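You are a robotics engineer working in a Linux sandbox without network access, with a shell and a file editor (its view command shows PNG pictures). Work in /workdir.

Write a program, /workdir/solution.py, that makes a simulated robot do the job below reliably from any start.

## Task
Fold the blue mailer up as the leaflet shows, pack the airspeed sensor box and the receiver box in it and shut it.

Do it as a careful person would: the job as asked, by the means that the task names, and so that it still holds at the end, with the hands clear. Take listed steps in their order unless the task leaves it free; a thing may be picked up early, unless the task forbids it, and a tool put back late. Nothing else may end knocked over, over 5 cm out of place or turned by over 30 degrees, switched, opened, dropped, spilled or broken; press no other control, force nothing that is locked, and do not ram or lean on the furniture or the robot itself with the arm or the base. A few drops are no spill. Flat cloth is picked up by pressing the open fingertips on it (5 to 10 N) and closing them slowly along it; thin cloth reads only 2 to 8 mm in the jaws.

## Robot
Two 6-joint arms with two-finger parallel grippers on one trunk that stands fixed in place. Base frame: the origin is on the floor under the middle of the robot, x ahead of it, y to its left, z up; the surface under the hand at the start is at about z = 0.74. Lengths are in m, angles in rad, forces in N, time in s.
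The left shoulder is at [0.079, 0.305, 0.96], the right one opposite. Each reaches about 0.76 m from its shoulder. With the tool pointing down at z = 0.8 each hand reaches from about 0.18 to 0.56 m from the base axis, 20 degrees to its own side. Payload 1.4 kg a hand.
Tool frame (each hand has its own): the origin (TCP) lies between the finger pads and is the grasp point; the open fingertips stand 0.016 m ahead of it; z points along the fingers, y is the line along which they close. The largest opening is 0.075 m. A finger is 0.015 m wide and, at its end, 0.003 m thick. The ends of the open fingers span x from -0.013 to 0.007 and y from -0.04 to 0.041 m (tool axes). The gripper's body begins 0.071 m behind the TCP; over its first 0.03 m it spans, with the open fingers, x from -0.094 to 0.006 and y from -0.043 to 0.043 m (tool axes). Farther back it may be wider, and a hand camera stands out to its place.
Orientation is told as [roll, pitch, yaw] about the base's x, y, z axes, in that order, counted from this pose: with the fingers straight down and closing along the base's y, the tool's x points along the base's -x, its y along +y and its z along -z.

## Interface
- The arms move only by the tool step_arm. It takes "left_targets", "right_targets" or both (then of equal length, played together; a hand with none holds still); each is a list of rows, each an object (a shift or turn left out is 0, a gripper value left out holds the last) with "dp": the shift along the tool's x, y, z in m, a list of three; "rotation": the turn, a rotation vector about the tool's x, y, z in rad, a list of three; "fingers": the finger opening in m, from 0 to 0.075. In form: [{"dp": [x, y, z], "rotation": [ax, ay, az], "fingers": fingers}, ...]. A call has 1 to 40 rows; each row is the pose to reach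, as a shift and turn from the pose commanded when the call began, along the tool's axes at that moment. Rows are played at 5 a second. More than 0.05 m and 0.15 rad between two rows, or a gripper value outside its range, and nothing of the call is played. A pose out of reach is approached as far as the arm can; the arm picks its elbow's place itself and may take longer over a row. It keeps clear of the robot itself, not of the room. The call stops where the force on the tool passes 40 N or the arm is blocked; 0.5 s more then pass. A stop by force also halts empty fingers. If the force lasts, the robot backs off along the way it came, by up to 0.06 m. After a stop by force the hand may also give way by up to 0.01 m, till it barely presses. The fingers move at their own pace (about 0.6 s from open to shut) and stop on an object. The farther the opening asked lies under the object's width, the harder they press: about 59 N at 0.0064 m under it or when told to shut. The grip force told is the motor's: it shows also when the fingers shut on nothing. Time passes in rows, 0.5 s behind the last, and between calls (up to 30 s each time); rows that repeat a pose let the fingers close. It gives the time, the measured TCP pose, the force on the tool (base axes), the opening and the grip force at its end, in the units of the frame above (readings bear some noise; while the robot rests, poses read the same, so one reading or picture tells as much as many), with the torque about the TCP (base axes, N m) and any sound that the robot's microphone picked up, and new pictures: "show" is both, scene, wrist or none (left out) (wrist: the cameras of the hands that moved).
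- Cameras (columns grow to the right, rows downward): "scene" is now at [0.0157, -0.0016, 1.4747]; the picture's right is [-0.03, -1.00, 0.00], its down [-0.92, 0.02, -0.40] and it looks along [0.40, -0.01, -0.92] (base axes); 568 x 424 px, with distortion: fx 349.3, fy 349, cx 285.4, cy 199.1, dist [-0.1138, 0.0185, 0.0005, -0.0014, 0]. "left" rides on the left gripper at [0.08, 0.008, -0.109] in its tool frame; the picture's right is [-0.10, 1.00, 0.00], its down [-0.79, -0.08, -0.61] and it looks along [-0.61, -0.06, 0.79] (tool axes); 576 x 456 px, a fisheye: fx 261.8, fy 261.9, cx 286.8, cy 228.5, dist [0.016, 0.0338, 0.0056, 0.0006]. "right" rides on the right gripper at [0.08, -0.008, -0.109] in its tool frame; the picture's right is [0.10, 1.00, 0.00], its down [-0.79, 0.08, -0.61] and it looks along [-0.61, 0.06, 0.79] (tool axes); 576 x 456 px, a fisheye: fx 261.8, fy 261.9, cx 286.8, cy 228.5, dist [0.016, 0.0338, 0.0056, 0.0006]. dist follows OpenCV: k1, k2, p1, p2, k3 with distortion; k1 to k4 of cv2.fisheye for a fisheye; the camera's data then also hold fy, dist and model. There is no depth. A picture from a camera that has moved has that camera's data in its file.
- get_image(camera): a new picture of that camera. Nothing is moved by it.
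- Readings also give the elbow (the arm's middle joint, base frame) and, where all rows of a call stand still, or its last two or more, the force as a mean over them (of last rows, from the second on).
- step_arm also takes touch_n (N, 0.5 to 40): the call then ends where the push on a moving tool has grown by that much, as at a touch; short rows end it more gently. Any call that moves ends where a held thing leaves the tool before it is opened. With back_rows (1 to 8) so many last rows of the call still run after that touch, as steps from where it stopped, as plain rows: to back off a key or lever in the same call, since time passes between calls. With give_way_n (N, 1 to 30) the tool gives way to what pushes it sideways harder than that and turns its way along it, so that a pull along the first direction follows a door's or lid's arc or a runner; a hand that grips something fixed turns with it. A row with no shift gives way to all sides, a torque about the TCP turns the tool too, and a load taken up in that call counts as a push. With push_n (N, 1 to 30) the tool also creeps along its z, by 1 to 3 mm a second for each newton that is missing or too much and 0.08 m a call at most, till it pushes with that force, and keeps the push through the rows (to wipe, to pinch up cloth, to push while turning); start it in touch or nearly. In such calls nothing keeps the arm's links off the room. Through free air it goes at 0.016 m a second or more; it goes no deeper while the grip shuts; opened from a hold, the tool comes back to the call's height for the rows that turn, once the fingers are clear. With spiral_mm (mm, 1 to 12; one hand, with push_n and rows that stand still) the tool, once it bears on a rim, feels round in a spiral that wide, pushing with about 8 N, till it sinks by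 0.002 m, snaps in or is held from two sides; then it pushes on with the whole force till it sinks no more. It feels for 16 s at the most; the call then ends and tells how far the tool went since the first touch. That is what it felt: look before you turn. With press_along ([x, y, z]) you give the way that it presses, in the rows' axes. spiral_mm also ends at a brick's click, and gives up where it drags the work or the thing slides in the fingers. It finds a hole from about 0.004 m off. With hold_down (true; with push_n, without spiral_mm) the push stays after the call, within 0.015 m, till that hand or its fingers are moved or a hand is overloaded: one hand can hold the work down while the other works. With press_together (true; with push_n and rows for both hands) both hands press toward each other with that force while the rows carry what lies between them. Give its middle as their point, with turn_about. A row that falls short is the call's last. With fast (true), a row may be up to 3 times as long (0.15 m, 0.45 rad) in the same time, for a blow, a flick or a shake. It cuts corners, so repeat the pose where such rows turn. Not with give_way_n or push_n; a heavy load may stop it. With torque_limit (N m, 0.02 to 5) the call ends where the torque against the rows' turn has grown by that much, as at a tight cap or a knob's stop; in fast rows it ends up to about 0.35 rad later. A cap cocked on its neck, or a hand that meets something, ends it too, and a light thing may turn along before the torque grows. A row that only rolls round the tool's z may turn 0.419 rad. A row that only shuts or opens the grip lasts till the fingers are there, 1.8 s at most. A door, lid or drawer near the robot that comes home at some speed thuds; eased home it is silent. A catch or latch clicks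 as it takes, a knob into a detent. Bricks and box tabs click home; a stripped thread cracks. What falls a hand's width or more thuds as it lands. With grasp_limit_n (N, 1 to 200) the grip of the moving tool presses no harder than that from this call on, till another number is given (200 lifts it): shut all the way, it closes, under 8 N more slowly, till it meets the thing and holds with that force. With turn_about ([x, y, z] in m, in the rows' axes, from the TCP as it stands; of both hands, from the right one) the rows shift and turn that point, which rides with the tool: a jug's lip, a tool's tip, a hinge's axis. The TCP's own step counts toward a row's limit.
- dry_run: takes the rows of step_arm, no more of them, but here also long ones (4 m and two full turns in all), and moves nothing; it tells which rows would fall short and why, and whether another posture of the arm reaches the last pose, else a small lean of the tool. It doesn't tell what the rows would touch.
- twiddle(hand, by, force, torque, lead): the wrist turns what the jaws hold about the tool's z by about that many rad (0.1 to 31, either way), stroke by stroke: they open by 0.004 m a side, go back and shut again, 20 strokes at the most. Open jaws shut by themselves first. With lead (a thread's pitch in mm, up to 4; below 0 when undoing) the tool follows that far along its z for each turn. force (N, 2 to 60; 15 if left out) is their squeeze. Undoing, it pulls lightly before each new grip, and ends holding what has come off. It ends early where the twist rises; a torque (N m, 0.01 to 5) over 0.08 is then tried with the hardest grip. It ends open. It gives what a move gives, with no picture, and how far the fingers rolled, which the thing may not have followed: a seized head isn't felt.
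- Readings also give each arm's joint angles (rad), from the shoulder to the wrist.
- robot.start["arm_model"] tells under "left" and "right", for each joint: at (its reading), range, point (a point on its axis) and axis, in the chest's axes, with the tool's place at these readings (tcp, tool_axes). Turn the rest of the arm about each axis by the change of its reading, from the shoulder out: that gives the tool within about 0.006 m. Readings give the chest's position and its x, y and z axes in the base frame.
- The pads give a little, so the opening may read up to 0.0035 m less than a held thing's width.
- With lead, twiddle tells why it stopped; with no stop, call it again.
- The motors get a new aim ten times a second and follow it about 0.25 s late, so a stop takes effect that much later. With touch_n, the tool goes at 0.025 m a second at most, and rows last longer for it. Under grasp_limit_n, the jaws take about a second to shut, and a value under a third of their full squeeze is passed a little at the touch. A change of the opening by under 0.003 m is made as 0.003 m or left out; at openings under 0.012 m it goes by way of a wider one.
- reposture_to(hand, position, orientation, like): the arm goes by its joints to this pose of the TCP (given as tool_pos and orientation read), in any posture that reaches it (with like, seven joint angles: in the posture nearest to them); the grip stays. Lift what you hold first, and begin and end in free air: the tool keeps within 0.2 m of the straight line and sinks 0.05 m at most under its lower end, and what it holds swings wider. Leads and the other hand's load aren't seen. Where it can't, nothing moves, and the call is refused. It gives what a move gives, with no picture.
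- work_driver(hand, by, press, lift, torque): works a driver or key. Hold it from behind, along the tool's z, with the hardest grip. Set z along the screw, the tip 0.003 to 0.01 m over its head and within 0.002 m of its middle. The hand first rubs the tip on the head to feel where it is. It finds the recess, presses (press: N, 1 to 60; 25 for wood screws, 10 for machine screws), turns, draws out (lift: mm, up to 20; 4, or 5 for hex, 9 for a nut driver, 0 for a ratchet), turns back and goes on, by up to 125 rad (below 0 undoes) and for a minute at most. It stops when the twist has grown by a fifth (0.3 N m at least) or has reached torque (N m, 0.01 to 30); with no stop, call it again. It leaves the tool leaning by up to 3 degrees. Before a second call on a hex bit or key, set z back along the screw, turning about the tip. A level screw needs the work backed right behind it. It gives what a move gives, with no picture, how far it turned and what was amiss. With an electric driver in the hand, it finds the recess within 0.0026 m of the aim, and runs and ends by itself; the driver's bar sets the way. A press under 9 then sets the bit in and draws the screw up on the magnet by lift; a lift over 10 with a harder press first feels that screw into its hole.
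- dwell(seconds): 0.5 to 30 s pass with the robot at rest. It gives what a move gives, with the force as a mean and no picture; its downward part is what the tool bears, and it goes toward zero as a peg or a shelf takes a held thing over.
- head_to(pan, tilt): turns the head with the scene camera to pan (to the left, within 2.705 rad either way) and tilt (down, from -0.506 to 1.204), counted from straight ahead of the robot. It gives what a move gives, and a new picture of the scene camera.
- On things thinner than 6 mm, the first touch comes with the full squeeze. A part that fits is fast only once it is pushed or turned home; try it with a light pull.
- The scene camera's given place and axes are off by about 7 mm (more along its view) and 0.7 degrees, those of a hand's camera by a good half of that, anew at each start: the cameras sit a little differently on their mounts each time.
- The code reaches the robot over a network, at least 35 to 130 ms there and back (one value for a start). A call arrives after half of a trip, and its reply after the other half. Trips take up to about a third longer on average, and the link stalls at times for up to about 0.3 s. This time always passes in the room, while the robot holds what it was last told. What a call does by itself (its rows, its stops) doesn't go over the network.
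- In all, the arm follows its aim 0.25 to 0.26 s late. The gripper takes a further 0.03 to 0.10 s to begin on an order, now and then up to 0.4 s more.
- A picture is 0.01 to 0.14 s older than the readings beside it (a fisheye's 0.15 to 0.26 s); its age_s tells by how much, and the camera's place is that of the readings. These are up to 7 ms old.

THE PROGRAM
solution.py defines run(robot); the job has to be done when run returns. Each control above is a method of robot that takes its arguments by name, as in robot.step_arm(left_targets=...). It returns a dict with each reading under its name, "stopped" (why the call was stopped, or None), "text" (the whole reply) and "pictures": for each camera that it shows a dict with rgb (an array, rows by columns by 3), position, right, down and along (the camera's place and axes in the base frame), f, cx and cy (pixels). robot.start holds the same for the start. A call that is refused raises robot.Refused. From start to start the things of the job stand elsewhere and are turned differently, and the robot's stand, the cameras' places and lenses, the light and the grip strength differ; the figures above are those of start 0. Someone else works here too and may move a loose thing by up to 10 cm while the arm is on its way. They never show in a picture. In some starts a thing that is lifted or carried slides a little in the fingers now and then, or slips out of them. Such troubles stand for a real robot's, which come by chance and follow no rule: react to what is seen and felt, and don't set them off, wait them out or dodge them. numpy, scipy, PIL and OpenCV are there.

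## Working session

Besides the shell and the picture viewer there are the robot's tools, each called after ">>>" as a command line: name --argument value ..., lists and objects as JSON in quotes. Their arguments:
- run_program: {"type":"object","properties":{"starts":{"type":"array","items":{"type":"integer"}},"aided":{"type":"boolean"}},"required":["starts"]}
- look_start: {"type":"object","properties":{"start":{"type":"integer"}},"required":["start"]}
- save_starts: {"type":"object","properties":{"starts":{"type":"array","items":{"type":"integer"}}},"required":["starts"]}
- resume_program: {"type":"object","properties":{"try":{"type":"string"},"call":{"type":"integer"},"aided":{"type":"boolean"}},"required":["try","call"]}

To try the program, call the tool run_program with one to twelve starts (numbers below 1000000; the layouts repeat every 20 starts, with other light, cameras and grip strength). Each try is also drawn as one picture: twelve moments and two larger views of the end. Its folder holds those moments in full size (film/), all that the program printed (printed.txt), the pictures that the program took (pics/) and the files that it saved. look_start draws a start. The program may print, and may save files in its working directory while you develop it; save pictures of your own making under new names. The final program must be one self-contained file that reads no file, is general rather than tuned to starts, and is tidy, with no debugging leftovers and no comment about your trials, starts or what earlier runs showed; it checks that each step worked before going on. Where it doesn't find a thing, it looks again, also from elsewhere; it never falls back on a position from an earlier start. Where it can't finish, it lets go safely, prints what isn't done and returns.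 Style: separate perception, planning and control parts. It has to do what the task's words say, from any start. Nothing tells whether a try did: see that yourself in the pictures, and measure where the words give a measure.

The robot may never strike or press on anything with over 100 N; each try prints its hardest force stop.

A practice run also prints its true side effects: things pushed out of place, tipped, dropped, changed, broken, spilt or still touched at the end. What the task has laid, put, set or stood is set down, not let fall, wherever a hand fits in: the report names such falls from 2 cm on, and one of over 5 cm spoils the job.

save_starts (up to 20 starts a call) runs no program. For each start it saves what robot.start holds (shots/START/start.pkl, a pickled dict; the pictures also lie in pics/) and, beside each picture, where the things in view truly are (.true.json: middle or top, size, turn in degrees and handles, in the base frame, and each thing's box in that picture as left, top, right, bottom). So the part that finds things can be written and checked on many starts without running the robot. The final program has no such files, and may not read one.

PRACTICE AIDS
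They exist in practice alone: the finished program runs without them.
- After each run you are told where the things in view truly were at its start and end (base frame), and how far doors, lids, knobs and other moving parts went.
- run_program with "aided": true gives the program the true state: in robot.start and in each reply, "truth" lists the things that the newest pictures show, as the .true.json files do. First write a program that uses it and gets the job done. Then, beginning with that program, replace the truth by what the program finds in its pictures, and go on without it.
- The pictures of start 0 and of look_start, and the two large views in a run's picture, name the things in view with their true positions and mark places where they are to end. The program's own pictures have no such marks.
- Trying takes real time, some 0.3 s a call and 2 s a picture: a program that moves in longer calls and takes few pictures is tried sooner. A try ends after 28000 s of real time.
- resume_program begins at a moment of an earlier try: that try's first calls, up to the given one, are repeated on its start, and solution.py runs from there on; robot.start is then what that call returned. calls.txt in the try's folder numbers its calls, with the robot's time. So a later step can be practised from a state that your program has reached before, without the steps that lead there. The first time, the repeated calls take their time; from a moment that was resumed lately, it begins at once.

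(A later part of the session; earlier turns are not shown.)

>>> run_program --starts '[1,4,6,9]' --aided true

```text
start 1: the program ran to its end; ended at 102 s after 80 calls; force stops 0; side effects: none; picture: runs/088_start1/film.png
truly, at the start (base frame, m): blue mailer middle [0.238, -0.03, 0.741], turned -90.0 degrees; airspeed sensor box middle [0.468, 0.168, 0.749], turned -36.0 degrees; blue mailer inside top [0.242, -0.03, 0.743], turned -90.0 degrees; receiver box middle [0.489, -0.219, 0.749], turned 60.0 degrees; carbon tube middle [0.317, 0.462, 0.759], turned 0.0 degrees; spruce stringer middle [0.317, 0.422, 0.758], turned 0.0 degrees; leading edge strip middle [0.317, 0.375, 0.765], turned 0.0 degrees; strip holder middle [0.317, 0.38, 0.75], turned -90.0 degrees; battery pack middle [0.307, -0.465, 0.75], turned -86.0 degrees; trailing edge strip middle [0.317, 0.312, 0.76], turned 0.0 degrees; clamp bar middle [0.287, -0.615, 0.746], turned -90.0 degrees; autopilot middle [0.412, -0.465, 0.748], turned -180.0 degrees; satellite antenna middle [0.502, -0.465, 0.773], turned -90.0 degrees; wing panel leaflet middle [0.62, 0.715, 0.873], turned -90.0 degrees; antenna holder middle [0.502, -0.465, 0.75], turned -90.0 degrees; blue mailer right inner wall middle [0.237, -0.224, 0.741], turned to 0.0 degrees (shut 90.0, open 0.0)
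truly, at the end (base frame, m): blue mailer middle [0.27, -0.017, 0.742], turned -85.0 degrees; airspeed sensor box middle [0.54, 0.194, 0.749], turned 0.0 degrees; blue mailer inside top [0.274, -0.017, 0.743], turned -85.0 degrees; receiver box middle [0.489, -0.219, 0.749], turned 60.0 degrees; blue mailer right inner wall middle [0.287, -0.21, 0.742], turned to 0.0 degrees (shut 90.0, open 0.0); blue mailer left wall top middle [0.256, 0.142, 0.742], turned to -0.0 degrees (shut 90.0, open 0.0); blue mailer right wall top middle [0.284, -0.176, 0.742], turned to -0.0 degrees (shut 90.0, open 0.0); blue mailer left inner wall middle [0.253, 0.176, 0.742], turned to -0.0 degrees (shut 90.0, open 0.0); blue mailer left outer wall middle [0.259, 0.107, 0.742], turned to 0.0 degrees (shut 90.0, open 0.0); blue mailer left back ear middle [0.346, 0.105, 0.742], turned to 0.0 degrees (shut 90.0, open 0.0); blue mailer right outer wall middle [0.281, -0.142, 0.742], turned to 0.0 degrees (shut 90.0, open 0.0); blue mailer right back ear middle [0.366, -0.124, 0.742], turned to 0.0 degrees (shut 90.0, open 0.0); blue mailer left lid wing middle [0.435, 0.103, 0.742], turned to 0.1 degrees (shut 90.0, open 0.0); blue mailer left front ear middle [0.173, 0.09, 0.742], turned to 0.0 degrees (shut 90.0, open 0.0); trailing edge strip middle [0.317, 0.312, 0.76], turned 0.0 degrees; blue mailer right lid wing middle [0.453, -0.106, 0.742], turned to 0.0 degrees (shut 90.0, open 0.0)
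truly, parts that move: blue mailer right inner wall turns from 90 (shut) to 0 (open) degrees: 0 at the start, 0 to 0 on the way, 0 at the end; blue mailer right back ear turns from 90 (shut) to 0 (open) degrees: 0 at the start, 0 to 0 on the way, 0 at the end; blue mailer right wall top turns from 90 (shut) to 0 (open) degrees: 0 at the start, 0 to 0 on the way, -0 at the end; blue mailer right outer wall turns from 90 (shut) to 0 (open) degrees: -0 at the start, -0 to -0 on the way, 0 at the end; blue mailer left inner wall turns from 90 (shut) to 0 (open) degrees: 0 at the start, 0 to 0 on the way, -0 at the end; blue mailer left back ear turns from 90 (shut) to 0 (open) degrees: 0 at the start, 0 to 0 on the way, 0 at the end; blue mailer right lid wing turns from 90 (shut) to 0 (open) degrees: 0 at the start, 0 to 0 on the way, 0 at the end; blue mailer left wall top turns from 90 (shut) to 0 (open) degrees: 0 at the start, 0 to 0 on the way, -0 at the end
survey @0 (238 -31 -0) 
drag_mailer @36 (270 -18 5) 
set_aside white @42 (270 -18 5) 
set aside (receiver box): the receiver box is not to be seen
set_aside yellow @54 (269 -18 5) F=1 B=1 L=-0 T=-1 lW=0 rW=0
set_aside yellow @80 
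FAILED 80 TypeError("can't multiply sequence by non-int of type 'numpy.bool'") Traceback (most recent call last):
  File "solution.py", line 2013, in run
    try: job.attempt(*step)
         ~~~~~~~~~~~^^^^^^^
  File "solution.py", line 1904, in attempt
    step(*arguments)
    ~~~~^^^^^^^^^^^^
  File "solution.py", line 1558, in set_aside
    hand = self.pick(item)
  File "solution.py", line 1468, in pick
    way = self.placed(hand, [beside_mailer(item.place[0] - self.mailer.place[0])]) * (self.mailer["back"] > 15)
          ~~~~~~~~~~~~~~~~~~~~~~~~~~~~~~~~~~~~~~~~~~~~~~~~~~~~~~~~~~~~~~~~~~~~~~~~~^~~~~~~~~~~~~~~~~~~~~~~~~~~~
TypeError: can't multiply sequence by non-int of type 'numpy.bool'

start 4: the program ran to its end; ended at 85 s after 72 calls; force stops 0; side effects: none; picture: runs/088_start4/film.png
truly, at the start (base frame, m): blue mailer middle [0.261, 0.084, 0.741], turned -93.0 degrees; airspeed sensor box middle [0.381, 0.366, 0.749], turned -81.0 degrees; blue mailer inside top [0.265, 0.084, 0.743], turned -93.0 degrees; receiver box middle [0.45, -0.15, 0.749], turned 39.0 degrees; clamp bar middle [0.287, -0.465, 0.746], turned -90.0 degrees; battery pack middle [0.307, -0.315, 0.75], turned -86.0 degrees; blue mailer left wall top middle [0.269, 0.244, 0.741], turned to 0.0 degrees (shut 90.0, open 0.0); blue mailer left inner wall middle [0.271, 0.278, 0.741], turned to 0.0 degrees (shut 90.0, open 0.0); blue mailer left outer wall middle [0.267, 0.209, 0.741], turned to -0.0 degrees (shut 90.0, open 0.0); autopilot middle [0.412, -0.315, 0.748], turned -180.0 degrees; blue mailer left back ear middle [0.353, 0.194, 0.741], turned to 0.0 degrees (shut 90.0, open 0.0); blue mailer left front ear middle [0.18, 0.203, 0.741], turned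 to -0.0 degrees (shut 90.0, open 0.0); satellite antenna middle [0.502, -0.315, 0.773], turned -90.0 degrees; blue mailer left lid wing middle [0.441, 0.18, 0.741], turned to 0.0 degrees (shut 90.0, open 0.0); peg strip middle [0.287, -0.615, 0.749], turned -90.0 degrees; blue mailer back wall middle [0.349, 0.08, 0.741], turned to -0.0 degrees (shut 90.0, open 0.0)
truly, at the end (base frame, m): blue mailer middle [0.266, 0.066, 0.742], turned -87.0 degrees; airspeed sensor box middle [0.314, 0.372, 0.749], turned -15.0 degrees; blue mailer inside top [0.27, 0.066, 0.743], turned -87.0 degrees; receiver box middle [0.45, -0.15, 0.749], turned 39.0 degrees; blue mailer left wall top middle [0.257, 0.226, 0.742], turned to 0.0 degrees (shut 90.0, open 0.0); blue mailer right inner wall middle [0.277, -0.128, 0.742], turned to -0.0 degrees (shut 90.0, open 0.0); blue mailer right wall top middle [0.275, -0.093, 0.742], turned to -0.0 degrees (shut 90.0, open 0.0); blue mailer left back ear middle [0.346, 0.186, 0.742], turned to 0.0 degrees (shut 90.0, open 0.0); blue mailer left inner wall middle [0.255, 0.26, 0.742], turned to -0.0 degrees (shut 90.0, open 0.0); blue mailer left outer wall middle [0.259, 0.191, 0.742], turned to 0.0 degrees (shut 90.0, open 0.0); blue mailer right outer wall middle [0.273, -0.059, 0.742], turned to 0.0 degrees (shut 90.0, open 0.0); blue mailer right back ear middle [0.359, -0.044, 0.742], turned to 0.0 degrees (shut 90.0, open 0.0); blue mailer left lid wing middle [0.434, 0.181, 0.742], turned to 0.0 degrees (shut 90.0, open 0.0); blue mailer left front ear middle [0.173, 0.176, 0.742], turned to 0.0 degrees (shut 90.0, open 0.0); blue mailer right lid wing middle [0.447, -0.029, 0.742], turned to 0.1 degrees (shut 90.0, open 0.0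); blue mailer right front ear middle [0.186, -0.054, 0.742], turned to 0.0 degrees (shut 90.0, open 0.0)
truly, parts that move: blue mailer left wall top turns from 90 (shut) to 0 (open) degrees: 0 at the start, 0 to 0 on the way, 0 at the end; blue mailer left inner wall turns from 90 (shut) to 0 (open) degrees: 0 at the start, 0 to 0 on the way, -0 at the end; blue mailer left outer wall turns from 90 (shut) to 0 (open) degrees: -0 at the start, -0 to -0 on the way, 0 at the end; blue mailer left back ear turns from 90 (shut) to 0 (open) degrees: 0 at the start, 0 to 0 on the way, 0 at the end; blue mailer left front ear turns from 90 (shut) to 0 (open) degrees: -0 at the start, -0 to -0 on the way, 0 at the end; blue mailer left lid wing turns from 90 (shut) to 0 (open) degrees: 0 at the start, 0 to 0 on the way, 0 at the end; blue mailer back wall turns from 90 (shut) to 0 (open) degrees: -0 at the start, -0 to -0 on the way, -0 at the end; blue mailer right inner wall turns from 90 (shut) to 0 (open) degrees: 0 at the start, 0 to 0 on the way, -0 at the end
survey @0 (263 83 -2) 
drag_mailer @36 (267 63 4) 
  !! 48 ["left hand out of reach, approached as far as the arm can: row 17 (row 17: the arm would meet the robot's body;"]
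set aside (airspeed sensor box): a row fell short
  !! 49 ["left hand out of reach, approached as far as the arm can: row 2 (row 2: the arm would meet the robot's body; s"]
  !! 51 ["left hand out of reach, approached as far as the arm can: row 1 (row 1: the arm would meet the robot's body; s"]
  !! 52 ["left hand out of reach, approached as far as the arm can: row 1 (row 1: the arm would meet the robot's body; s"]
set_aside white @42 (267 63 4) F=1 B=1 L=-0 T=-1 lW=0 rW=0
set_aside white @72 
FAILED 72 TypeError("can't multiply sequence by non-int of type 'numpy.bool'") Traceback (most recent call last):
  File "solution.py", line 2013, in run
    try: job.attempt(*step)
         ~~~~~~~~~~~^^^^^^^
  File "solution.py", line 1904, in attempt
    step(*arguments)
    ~~~~^^^^^^^^^^^^
  File "solution.py", line 1558, in set_aside
    hand = self.pick(item)
  File "solution.py", line 1468, in pick
    way = self.placed(hand, [beside_mailer(item.place[0] - self.mailer.place[0])]) * (self.mailer["back"] > 15)
          ~~~~~~~~~~~~~~~~~~~~~~~~~~~~~~~~~~~~~~~~~~~~~~~~~~~~~~~~~~~~~~~~~~~~~~~~~^~~~~~~~~~~~~~~~~~~~~~~~~~~~
TypeError: can't multiply sequence by non-int of type 'numpy.bool'

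start 6: the program ran to its end; ended at 87 s after 61 calls; force stops 0; side effects: none; picture: runs/088_start6/film.png
truly, at the start (base frame, m): blue mailer middle [0.351, -0.069, 0.741], turned -64.0 degrees; airspeed sensor box middle [0.612, 0.164, 0.749], turned 10.0 degrees; blue mailer inside top [0.355, -0.067, 0.743], turned -64.0 degrees; receiver box middle [0.599, -0.231, 0.749], turned 15.0 degrees; leading edge strip middle [0.417, 0.425, 0.765], turned 0.0 degrees; blue mailer right front ear middle [0.324, -0.21, 0.741], turned to -0.0 degrees (shut 90.0, open 0.0); spruce stringer middle [0.417, 0.472, 0.758], turned 0.0 degrees; strip holder middle [0.417, 0.43, 0.75], turned -90.0 degrees; carbon tube middle [0.417, 0.512, 0.759], turned 0.0 degrees; trailing edge strip middle [0.417, 0.362, 0.76], turned 0.0 degrees; blue mailer right outer wall middle [0.406, -0.181, 0.741], turned to -0.0 degrees (shut 90.0, open 0.0); blue mailer right wall top middle [0.422, -0.212, 0.741], turned to 0.0 degrees (shut 90.0, open 0.0); blue mailer right inner wall middle [0.437, -0.243, 0.741], turned to 0.0 degrees (shut 90.0, open 0.0); blue mailer front wall middle [0.272, -0.107, 0.741], turned to 0.0 degrees (shut 90.0, open 0.0); blue mailer right back ear middle [0.48, -0.134, 0.741], turned to 0.0 degrees (shut 90.0, open 0.0); battery pack middle [0.407, -0.415, 0.75], turned -86.0 degrees
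truly, at the end (base frame, m): blue mailer middle [0.267, -0.002, 0.742], turned -83.0 degrees; airspeed sensor box middle [0.612, 0.164, 0.749], turned 10.0 degrees; blue mailer inside top [0.271, -0.001, 0.743], turned -83.0 degrees; receiver box middle [0.599, -0.231, 0.749], turned 15.0 degrees; blue mailer left wall top middle [0.247, 0.157, 0.742], turned to -0.0 degrees (shut 90.0, open 0.0); blue mailer right inner wall middle [0.291, -0.194, 0.742], turned to 0.0 degrees (shut 90.0, open 0.0); blue mailer left back ear middle [0.339, 0.123, 0.742], turned to 0.0 degrees (shut 90.0, open 0.0); blue mailer left outer wall middle [0.252, 0.122, 0.742], turned to 0.0 degrees (shut 90.0, open 0.0); blue mailer left inner wall middle [0.243, 0.191, 0.742], turned to -0.0 degrees (shut 90.0, open 0.0); blue mailer right wall top middle [0.287, -0.16, 0.742], turned to -0.0 degrees (shut 90.0, open 0.0); blue mailer right back ear middle [0.368, -0.105, 0.742], turned to 0.1 degrees (shut 90.0, open 0.0); blue mailer right outer wall middle [0.283, -0.126, 0.742], turned to 0.0 degrees (shut 90.0, open 0.0); blue mailer left lid wing middle [0.428, 0.124, 0.745], turned to 9.2 degrees (shut 90.0, open 0.0); blue mailer left front ear middle [0.167, 0.102, 0.741], turned to 0.0 degrees (shut 90.0, open 0.0); blue mailer right lid wing middle [0.454, -0.085, 0.742], turned to 0.1 degrees (shut 90.0, open 0.0); blue mailer right front ear middle [0.196, -0.127, 0.741], turned to 0.0 degrees (shut 90.0, open 0.0)
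truly, parts that move: blue mailer right front ear turns from 90 (shut) to 0 (open) degrees: -0 at the start, -0 to -0 on the way, 0 at the end; blue mailer right outer wall turns from 90 (shut) to 0 (open) degrees: -0 at the start, -0 to -0 on the way, 0 at the end; blue mailer right wall top turns from 90 (shut) to 0 (open) degrees: 0 at the start, 0 to 0 on the way, -0 at the end; blue mailer right inner wall turns from 90 (shut) to 0 (open) degrees: 0 at the start, 0 to 0 on the way, 0 at the end; blue mailer front wall turns from 90 (shut) to 0 (open) degrees: 0 at the start, 0 to 0 on the way, -0 at the end; blue mailer right back ear turns from 90 (shut) to 0 (open) degrees: 0 at the start, 0 to 0.1 on the way, 0.1 at the end; blue mailer left inner wall turns from 90 (shut) to 0 (open) degrees: 0 at the start, 0 to 0 on the way, -0 at the end; blue mailer left wall top turns from 90 (shut) to 0 (open) degrees: 0 at the start, 0 to 0 on the way, -0 at the end
survey @0 (350 -69 26) 
drag_mailer @36 (266 -17 12) 
drag_mailer @42 (268 -2 7) 
pry_wing @48 (268 -2 7) lW=9
fold_back_wall @61 
FAILED 61 TypeError("can't multiply sequence by non-int of type 'numpy.bool'") Traceback (most recent call last):
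  File "solution.py", line 2013, in run
    try: job.attempt(*step)
         ~~~~~~~~~~~^^^^^^^
  File "solution.py", line 1904, in attempt
    step(*arguments)
    ~~~~^^^^^^^^^^^^
  File "solution.py", line 1644, in fold_back_wall
    self.raise_back_wall()
    ~~~~~~~~~~~~~~~~~~~~^^
  File "solution.py", line 1620, in raise_back_wall
    self.hold("right", HOLD_FLAT_FLOOR)
    ~~~~~~~~~^^^^^^^^^^^^^^^^^^^^^^^^^^
  File "solution.py", line 1365, in hold
    self.hover(hand, *[over.shifted(-45, 0, 10)] * self.wings_in(), over)
                      ~~~~~~~~~~~~~~~~~~~~~~~~~~~^~~~~~~~~~~~~~~~~
TypeError: can't multiply sequence by non-int of type 'numpy.bool'

start 9: the program ran to its end; ended at 108 s after 73 calls; force stops 0; side effects: none; picture: runs/088_start9/film.png
truly, at the start (base frame, m): blue mailer middle [0.315, -0.036, 0.741], turned -68.0 degrees; airspeed sensor box middle [0.467, 0.218, 0.749], turned -48.0 degrees; blue mailer inside top [0.319, -0.035, 0.743], turned -68.0 degrees; receiver box middle [0.572, -0.236, 0.749], turned -75.0 degrees; carbon tube middle [0.367, 0.462, 0.759], turned 0.0 degrees; spruce stringer middle [0.367, 0.422, 0.758], turned 0.0 degrees; leading edge strip middle [0.367, 0.375, 0.765], turned 0.0 degrees; battery pack middle [0.357, -0.465, 0.75], turned -86.0 degrees; strip holder middle [0.367, 0.38, 0.75], turned -90.0 degrees; trailing edge strip middle [0.367, 0.312, 0.76], turned 0.0 degrees; clamp bar middle [0.337, -0.615, 0.746], turned -90.0 degrees; autopilot middle [0.462, -0.465, 0.748], turned -180.0 degrees; satellite antenna middle [0.552, -0.465, 0.773], turned -90.0 degrees; peg strip middle [0.337, -0.765, 0.749], turned -90.0 degrees; blue mailer right inner wall middle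 [0.387, -0.217, 0.741], turned to 0.0 degrees (shut 90.0, open 0.0); antenna holder middle [0.552, -0.465, 0.75], turned -90.0 degrees
truly, at the end (base frame, m): blue mailer middle [0.268, -0.035, 0.742], turned -85.0 degrees; airspeed sensor box middle [0.508, 0.232, 0.749], turned 0.0 degrees; blue mailer inside top [0.272, -0.035, 0.743], turned -85.0 degrees; receiver box middle [0.572, -0.236, 0.749], turned -75.0 degrees; blue mailer left wall top middle [0.253, 0.124, 0.742], turned to -0.0 degrees (shut 90.0, open 0.0); blue mailer left inner wall middle [0.25, 0.158, 0.742], turned to 0.0 degrees (shut 90.0, open 0.0); blue mailer left back ear middle [0.344, 0.087, 0.742], turned to 0.1 degrees (shut 90.0, open 0.0); blue mailer left outer wall middle [0.257, 0.089, 0.742], turned to 0.0 degrees (shut 90.0, open 0.0); blue mailer right inner wall middle [0.286, -0.229, 0.742], turned to 0.0 degrees (shut 90.0, open 0.0); blue mailer right wall top middle [0.283, -0.195, 0.742], turned to -0.0 degrees (shut 90.0, open 0.0); blue mailer right outer wall middle [0.279, -0.16, 0.742], turned to 0.0 degrees (shut 90.0, open 0.0); blue mailer right back ear middle [0.365, -0.142, 0.742], turned to 0.1 degrees (shut 90.0, open 0.0); blue mailer left lid wing middle [0.432, 0.085, 0.746], turned to 10.8 degrees (shut 90.0, open 0.0); blue mailer left front ear middle [0.171, 0.071, 0.742], turned to 0.0 degrees (shut 90.0, open 0.0); blue mailer right front ear middle [0.192, -0.158, 0.742], turned to 0.0 degrees (shut 90.0, open 0.0); blue mailer right lid wing middle [0.452, -0.124, 0.742], turned to 0.1 degrees (shut 90.0, open 0.0)
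truly, parts that move: blue mailer right inner wall turns from 90 (shut) to 0 (open) degrees: 0 at the start, 0 to 0 on the way, 0 at the end; blue mailer right outer wall turns from 90 (shut) to 0 (open) degrees: -0 at the start, -0 to -0 on the way, 0 at the end; blue mailer right front ear turns from 90 (shut) to 0 (open) degrees: -0 at the start, -0 to -0 on the way, 0 at the end; blue mailer right wall top turns from 90 (shut) to 0 (open) degrees: 0 at the start, 0 to 0 on the way, -0 at the end; blue mailer left back ear turns from 90 (shut) to 0 (open) degrees: 0 at the start, 0 to 0.1 on the way, 0.1 at the end; blue mailer left inner wall turns from 90 (shut) to 0 (open) degrees: 0 at the start, 0 to 0 on the way, 0 at the end; blue mailer left wall top turns from 90 (shut) to 0 (open) degrees: 0 at the start, 0 to 0 on the way, -0 at the end; blue mailer left outer wall turns from 90 (shut) to 0 (open) degrees: -0 at the start, -0 to -0 on the way, 0 at the end
survey @0 (316 -36 22) 
drag_mailer @36 (272 -48 11) 
drag_mailer @42 (269 -35 5) 
set_aside white @48 (269 -35 5) 
pry_wing @60 (269 -35 5) lW=11
fold_back_wall @73 
FAILED 73 TypeError("can't multiply sequence by non-int of type 'numpy.bool'") Traceback (most recent call last):
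  File "solution.py", line 2013, in run
    try: job.attempt(*step)
         ~~~~~~~~~~~^^^^^^^
  File "solution.py", line 1904, in attempt
    step(*arguments)
    ~~~~^^^^^^^^^^^^
  File "solution.py", line 1644, in fold_back_wall
    self.raise_back_wall()
    ~~~~~~~~~~~~~~~~~~~~^^
  File "solution.py", line 1620, in raise_back_wall
    self.hold("right", HOLD_FLAT_FLOOR)
    ~~~~~~~~~^^^^^^^^^^^^^^^^^^^^^^^^^^
  File "solution.py", line 1365, in hold
    self.hover(hand, *[over.shifted(-45, 0, 10)] * self.wings_in(), over)
                      ~~~~~~~~~~~~~~~~~~~~~~~~~~~^~~~~~~~~~~~~~~~~
TypeError: can't multiply sequence by non-int of type 'numpy.bool'
```

```bash
cd /workdir; ls; wc -l src/*; cat mk.py
```

```text
dev
mk.py
pics
runs
shots
solution.py
src
start0
tmp
   98 src/p1_geometry.py
  171 src/p2_models.py
  378 src/p3_vision.py
  310 src/p4_arms.py
  342 src/p5_plans.py
  635 src/p6_job.py
 1934 total
# python mk.py [clean] [K=V ...]
import sys,glob
src=''.join(open(f).read() for f in sorted(glob.glob('/workdir/src/p*.py')))
o=dict(VERBOSE='False',RESUME='None',LAST='99',HOOK='lambda job,i: None'); o.update(a.split('=',1) for a in sys.argv[1:] if '=' in a)
if 'clean' not in sys.argv: src+='\n'+'\n'.join(f'{k}={v}' for k,v in o.items())+open('/workdir/dev/tail.py').read()
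open('/workdir/solution.py','w').write(src)
```

```bash
cd /workdir; cat src/p1_geometry.py src/p2_models.py
```

```text
"""Folds a blue mailer, packs two small boxes in it and shuts it.

Lengths are in mm, angles in degrees and forces in N, unless stated otherwise.
The table frame is the base frame raised to the table top. The mailer frame lies under
the middle of the mailer's floor, with x towards the lid. Motions are planned for the
left hand and the left half of the mailer, and mirrored for the right.
"""
import re
from collections import Counter
from contextlib import suppress
from copy import copy
from dataclasses import dataclass, field, replace
from functools import cached_property

import cv2
import numpy as np
from numpy.linalg import inv, norm
from scipy.ndimage import map_coordinates
from scipy.optimize import least_squares
from scipy.spatial.transform import Rotation

HANDS = ("left", "right")
OTHER = {"left": "right", "right": "left"}
SIGN = {"left": 1, "right": -1}
TABLE_HEIGHT = 740.0


class Trouble(Exception):
    """Something did not go as planned."""


# ----------------------------------------------------------------------------------------
# Geometry
# ----------------------------------------------------------------------------------------

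X, Y, Z = np.eye(3)
FINGERS_DOWN = np.diag([-1.0, 1.0, -1.0])


def vec(*values):
    return np.array(values, float)


def cos_sin(angle):
    return np.cos(np.radians(angle)), np.sin(np.radians(angle))


def turn(vector):
    """Rotation matrix of a rotation vector."""
    return cv2.Rodrigues(np.radians(np.asarray(vector, float)))[0]


def turn_vector(matrix):
    return np.degrees(Rotation.from_matrix(matrix).as_rotvec())


def nearest_turn(matrix):
    u, _, vt = np.linalg.svd(np.asarray(matrix, float))
    return u @ vt


def frame(rotation=np.eye(3), origin=(0, 0, 0)):
    result = np.eye(4)
    result[:3, :3], result[:3, 3] = rotation, origin
    return result


def flat_frame(x, y, yaw):
    return frame(turn(yaw * Z), (x, y, 0))


def hinge_frame(point, axis, angle):
    rotation = turn(angle * axis)
    return frame(rotation, point - rotation @ point)


def apply(transform, points):
    return np.asarray(points, float) @ transform[:3, :3].T + transform[:3, 3]


def twist(point, axis):
    """Spatial velocity of a turn by one degree about a line."""
    return np.radians(np.r_[axis, np.cross(point, axis)])


def slide(direction):
    """Spatial velocity of a shift by one mm."""
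    return np.r_[0, 0, 0, direction]


def rectangle(x0, x1, y0, y1):
    return [(x0, y0), (x1, y0), (x1, y1), (x0, y1)]


def mirrored(half):
    """Whole outline from its left half."""
    return half + [(x, -y) for x, y in half[::-1]]

# ----------------------------------------------------------------------------------------
# Shapes of the mailer, the boxes and the hands
# ----------------------------------------------------------------------------------------

CARD = 2.6
WALL_X, SIDE_Y, WALL_HEIGHT = 56.4, 93.2, 63.1
LID_X, TUCK_X = 119.3, 229.2
EAR_Y, INNER_Y, INNER_END, WING_Y, WING_END = 90.0, 163.0, 223.6, 82.0, 136.0


@dataclass
class Panel:
    """A piece of the flat blank, hinged on its parent."""
    parent: str
    pivot: np.ndarray
    axis: np.ndarray
    outline: np.ndarray


def make_panels():
    """The floor, walls, lid and tuck, and the side panels named "left ear" and so on."""
    def panel(parent, x, y, axis, outline):
        return Panel(parent, vec(x, y, CARD / 2), axis, np.array(outline, float))

    panels = {
        "floor": panel(None, 0, 0, Z, rectangle(-WALL_X, WALL_X, -SIDE_Y, SIDE_Y)),
        "front": panel("floor", -WALL_X, 0, Y, mirrored(
            [(-109.5, 2), (-112.4, 7), (-119.5, 10), (-119.5, EAR_Y), (-WALL_X, EAR_Y)])),
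        "back": panel("floor", WALL_X, 0, -Y, rectangle(WALL_X, LID_X, -EAR_Y, EAR_Y)),
        "lid": panel("back", LID_X, 0, -Y, rectangle(LID_X, TUCK_X, -WING_Y, WING_Y)),
        "tuck": panel("lid", TUCK_X, 0, -Y, mirrored(
            [(TUCK_X, 77.6), (268, 77.6), (278, 75), (285.3, 67.6), (288, 57.6)])),
    }
    ear = [(59.6, EAR_Y), (117.2, EAR_Y), (115.6, 119), (101.2, 141.6), (60, 141.6)]
    wing = [(120.4, WING_Y), (126.8, 100), (135, 111.5), (144, 120), (156, 129), (168.8, WING_END),
            (204, WING_END), (223, 84), (223, WING_Y)]
    for side in HANDS:
        for name, parent, y, outline in (
                ("back ear", "back", EAR_Y, ear),
                ("front ear", "front", EAR_Y, [(-x, y) for x, y in ear]),
                ("outer", "floor", SIDE_Y, rectangle(-57.2, 57.2, SIDE_Y, 156.3)),
                ("top", side + " outer", 156.3, rectangle(-53.4, 53.4, 156.3, INNER_Y)),
                ("inner", side + " top", INNER_Y,
                 [(-53.4, INNER_Y), (53.4, INNER_Y), (50.6, INNER_END), (-50.6, INNER_END)]),
                ("wing", "lid", WING_Y, wing)):
            panels[f"{side} {name}"] = panel(parent, 0, SIGN[side] * y, SIGN[side] * X,
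                                             np.array(outline) * [1, SIGN[side]])
    return panels


PANELS = make_panels()
PANEL_NUMBER = {name: number for number, name in enumerate(PANELS)}


def carried_by(crease):
    """Names of the panels that turn with a crease."""
    return [crease] + [name for child, panel in PANELS.items() if panel.parent == crease
                       for name in carried_by(child)]


def panel_frames(angles, pose=np.eye(4)):
    """For each panel, the frame that takes its points from the flat blank to where they are."""
    frames = {None: pose}
    for name, panel in PANELS.items():
        frames[name] = frames[panel.parent] @ hinge_frame(panel.pivot, panel.axis, angles.get(name, 0))
    return {name: frames[name] for name in PANELS}


class Blank:
    """The flat blank as a map of its panels and as points along their edges."""
    CORNER = vec(-130, -235)

    def __init__(self):
        self.map = np.full((860, 940), -1, np.int16)
        points, normals, owners = [], [], []
        for number, panel in enumerate(PANELS.values()):
            corners = panel.outline
            cv2.fillPoly(self.map, [np.int32(2 * (corners - self.CORNER))[:, ::-1]], number)
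            way = np.sign(cv2.contourArea(np.float32(corners), oriented=True))
            for a, b in zip(corners, np.roll(corners, -1, 0)):
                count = int(norm(b - a) / 5)
                for t in (np.arange(count) + 0.5) / max(count, 1):
                    points.append([*(a + t * (b - a)), CARD / 2])
                    normals.append(way * vec(b[1] - a[1], a[0] - b[0], 0) / norm(b - a))
                    owners.append(number)
        self.points, self.normals, self.owners = np.array(points), np.array(normals), np.array(owners)
        self.cut = self.panel_at(self.points + 1.2 * self.normals) < 0
        self.rims = [np.array([[*(a + t * (b - a)), CARD / 2]
                               for a, b in zip(panel.outline, np.roll(panel.outline, -1, 0))
                               for t in np.arange(0, 1, 1 / (1 + int(norm(b - a) / 25)))])
                     for panel in PANELS.values()]

    def panel_at(self, points):
        cell = np.clip(2 * (points[..., :2] - self.CORNER), 0, np.array(self.map.shape) - 1).astype(int)
        return self.map[cell[..., 0], cell[..., 1]]

    def first_met(self, frames, eye, points):
        """How far along the ray to each point (1 is at the point) a panel is met, and which one."""
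        origins = (eye - frames[:, None, :3, 3]) @ frames[:, :3, :3]
        rays = (points - eye) @ frames[:, :3, :3]
        along = (CARD / 2 - origins[..., 2]) / (rays[..., 2] + 1e-9)
        hit = (along > 0) & (self.panel_at(origins + along[..., None] * rays) == np.arange(len(frames))[:, None])
        along = np.where(hit, along, np.inf)
        return along.min(0), along.argmin(0)


BLANK = Blank()


@dataclass(frozen=True)
class Mailer:
    """Where the mailer is (x, y, yaw) and how far each crease is folded."""
    place: np.ndarray
    angles: dict = field(default_factory=dict)
    lift: np.ndarray = field(default_factory=lambda: np.zeros(3))   # height, roll and pitch of its floor

    @property
    def pose(self):
        return flat_frame(*self.place)

    @cached_property
    def frames(self):
        return panel_frames(self.angles, self.pose @ frame(turn([*self.lift[1:], 0]), self.lift[0] * Z))

    def __getitem__(self, crease):
        return self.angles.get(crease, 0.0)

    def folded(self, angles):
        return replace(self, angles={**self.angles, **angles})

    def edges(self):
        """Points along the panels' edges, the way out of the panel at each and the panel's normal."""
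        placed = np.array(list(self.frames.values()))[BLANK.owners]
        points, outward = (np.einsum("nij,nj->ni", placed[:, :3, :3], each) for each in (BLANK.points, BLANK.normals))
        return points + placed[:, :3, 3], outward, placed[:, :3, 2]

    def faces(self):
        return [apply(placed, rim) for placed, rim in zip(self.frames.values(), BLANK.rims)]


@dataclass
class Item:
    """A box to be packed; its place is x, y and the yaw of its long side."""
    name: str
    colour: str
    size: np.ndarray
    place: np.ndarray = None
    packed: bool = False

    def __str__(self):
        return self.name

    def corners(self, place, base=0.0, margin=0.0):
        x, y = self.size[:2] / 2 + margin
        return apply(flat_frame(*place), block(-x, x, -y, y, base, base + self.size[2]))


def block(x0, x1, y0, y1, z0, z1):
    return np.array([(x, y, z) for x in (x0, x1) for y in (y0, y1) for z in (z0, z1)], float)


def hand_parts(opening):
    """Convex pieces of a hand, in its tool frame."""
    parts = [block(-94, 6, -43, 43, -101, -71), block(-77, -11, -33, 33, -270, -101)]
    for sign in (1, -1):
        sections = [[(x, sign * (opening / 2 + y), z) for x in (x0, x1) for y in (0, thickness)]
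                    for z, x0, x1, thickness in ((16, -8, 3, 2.5), (-12, -29, 4, 6), (-42, -55, 6, 17),
                                                 (-58, -99, 7, 23), (-72, -99, 8, 23))]
        parts += [np.array(a + b, float) for a, b in zip(sections, sections[1:])]
    return parts
```

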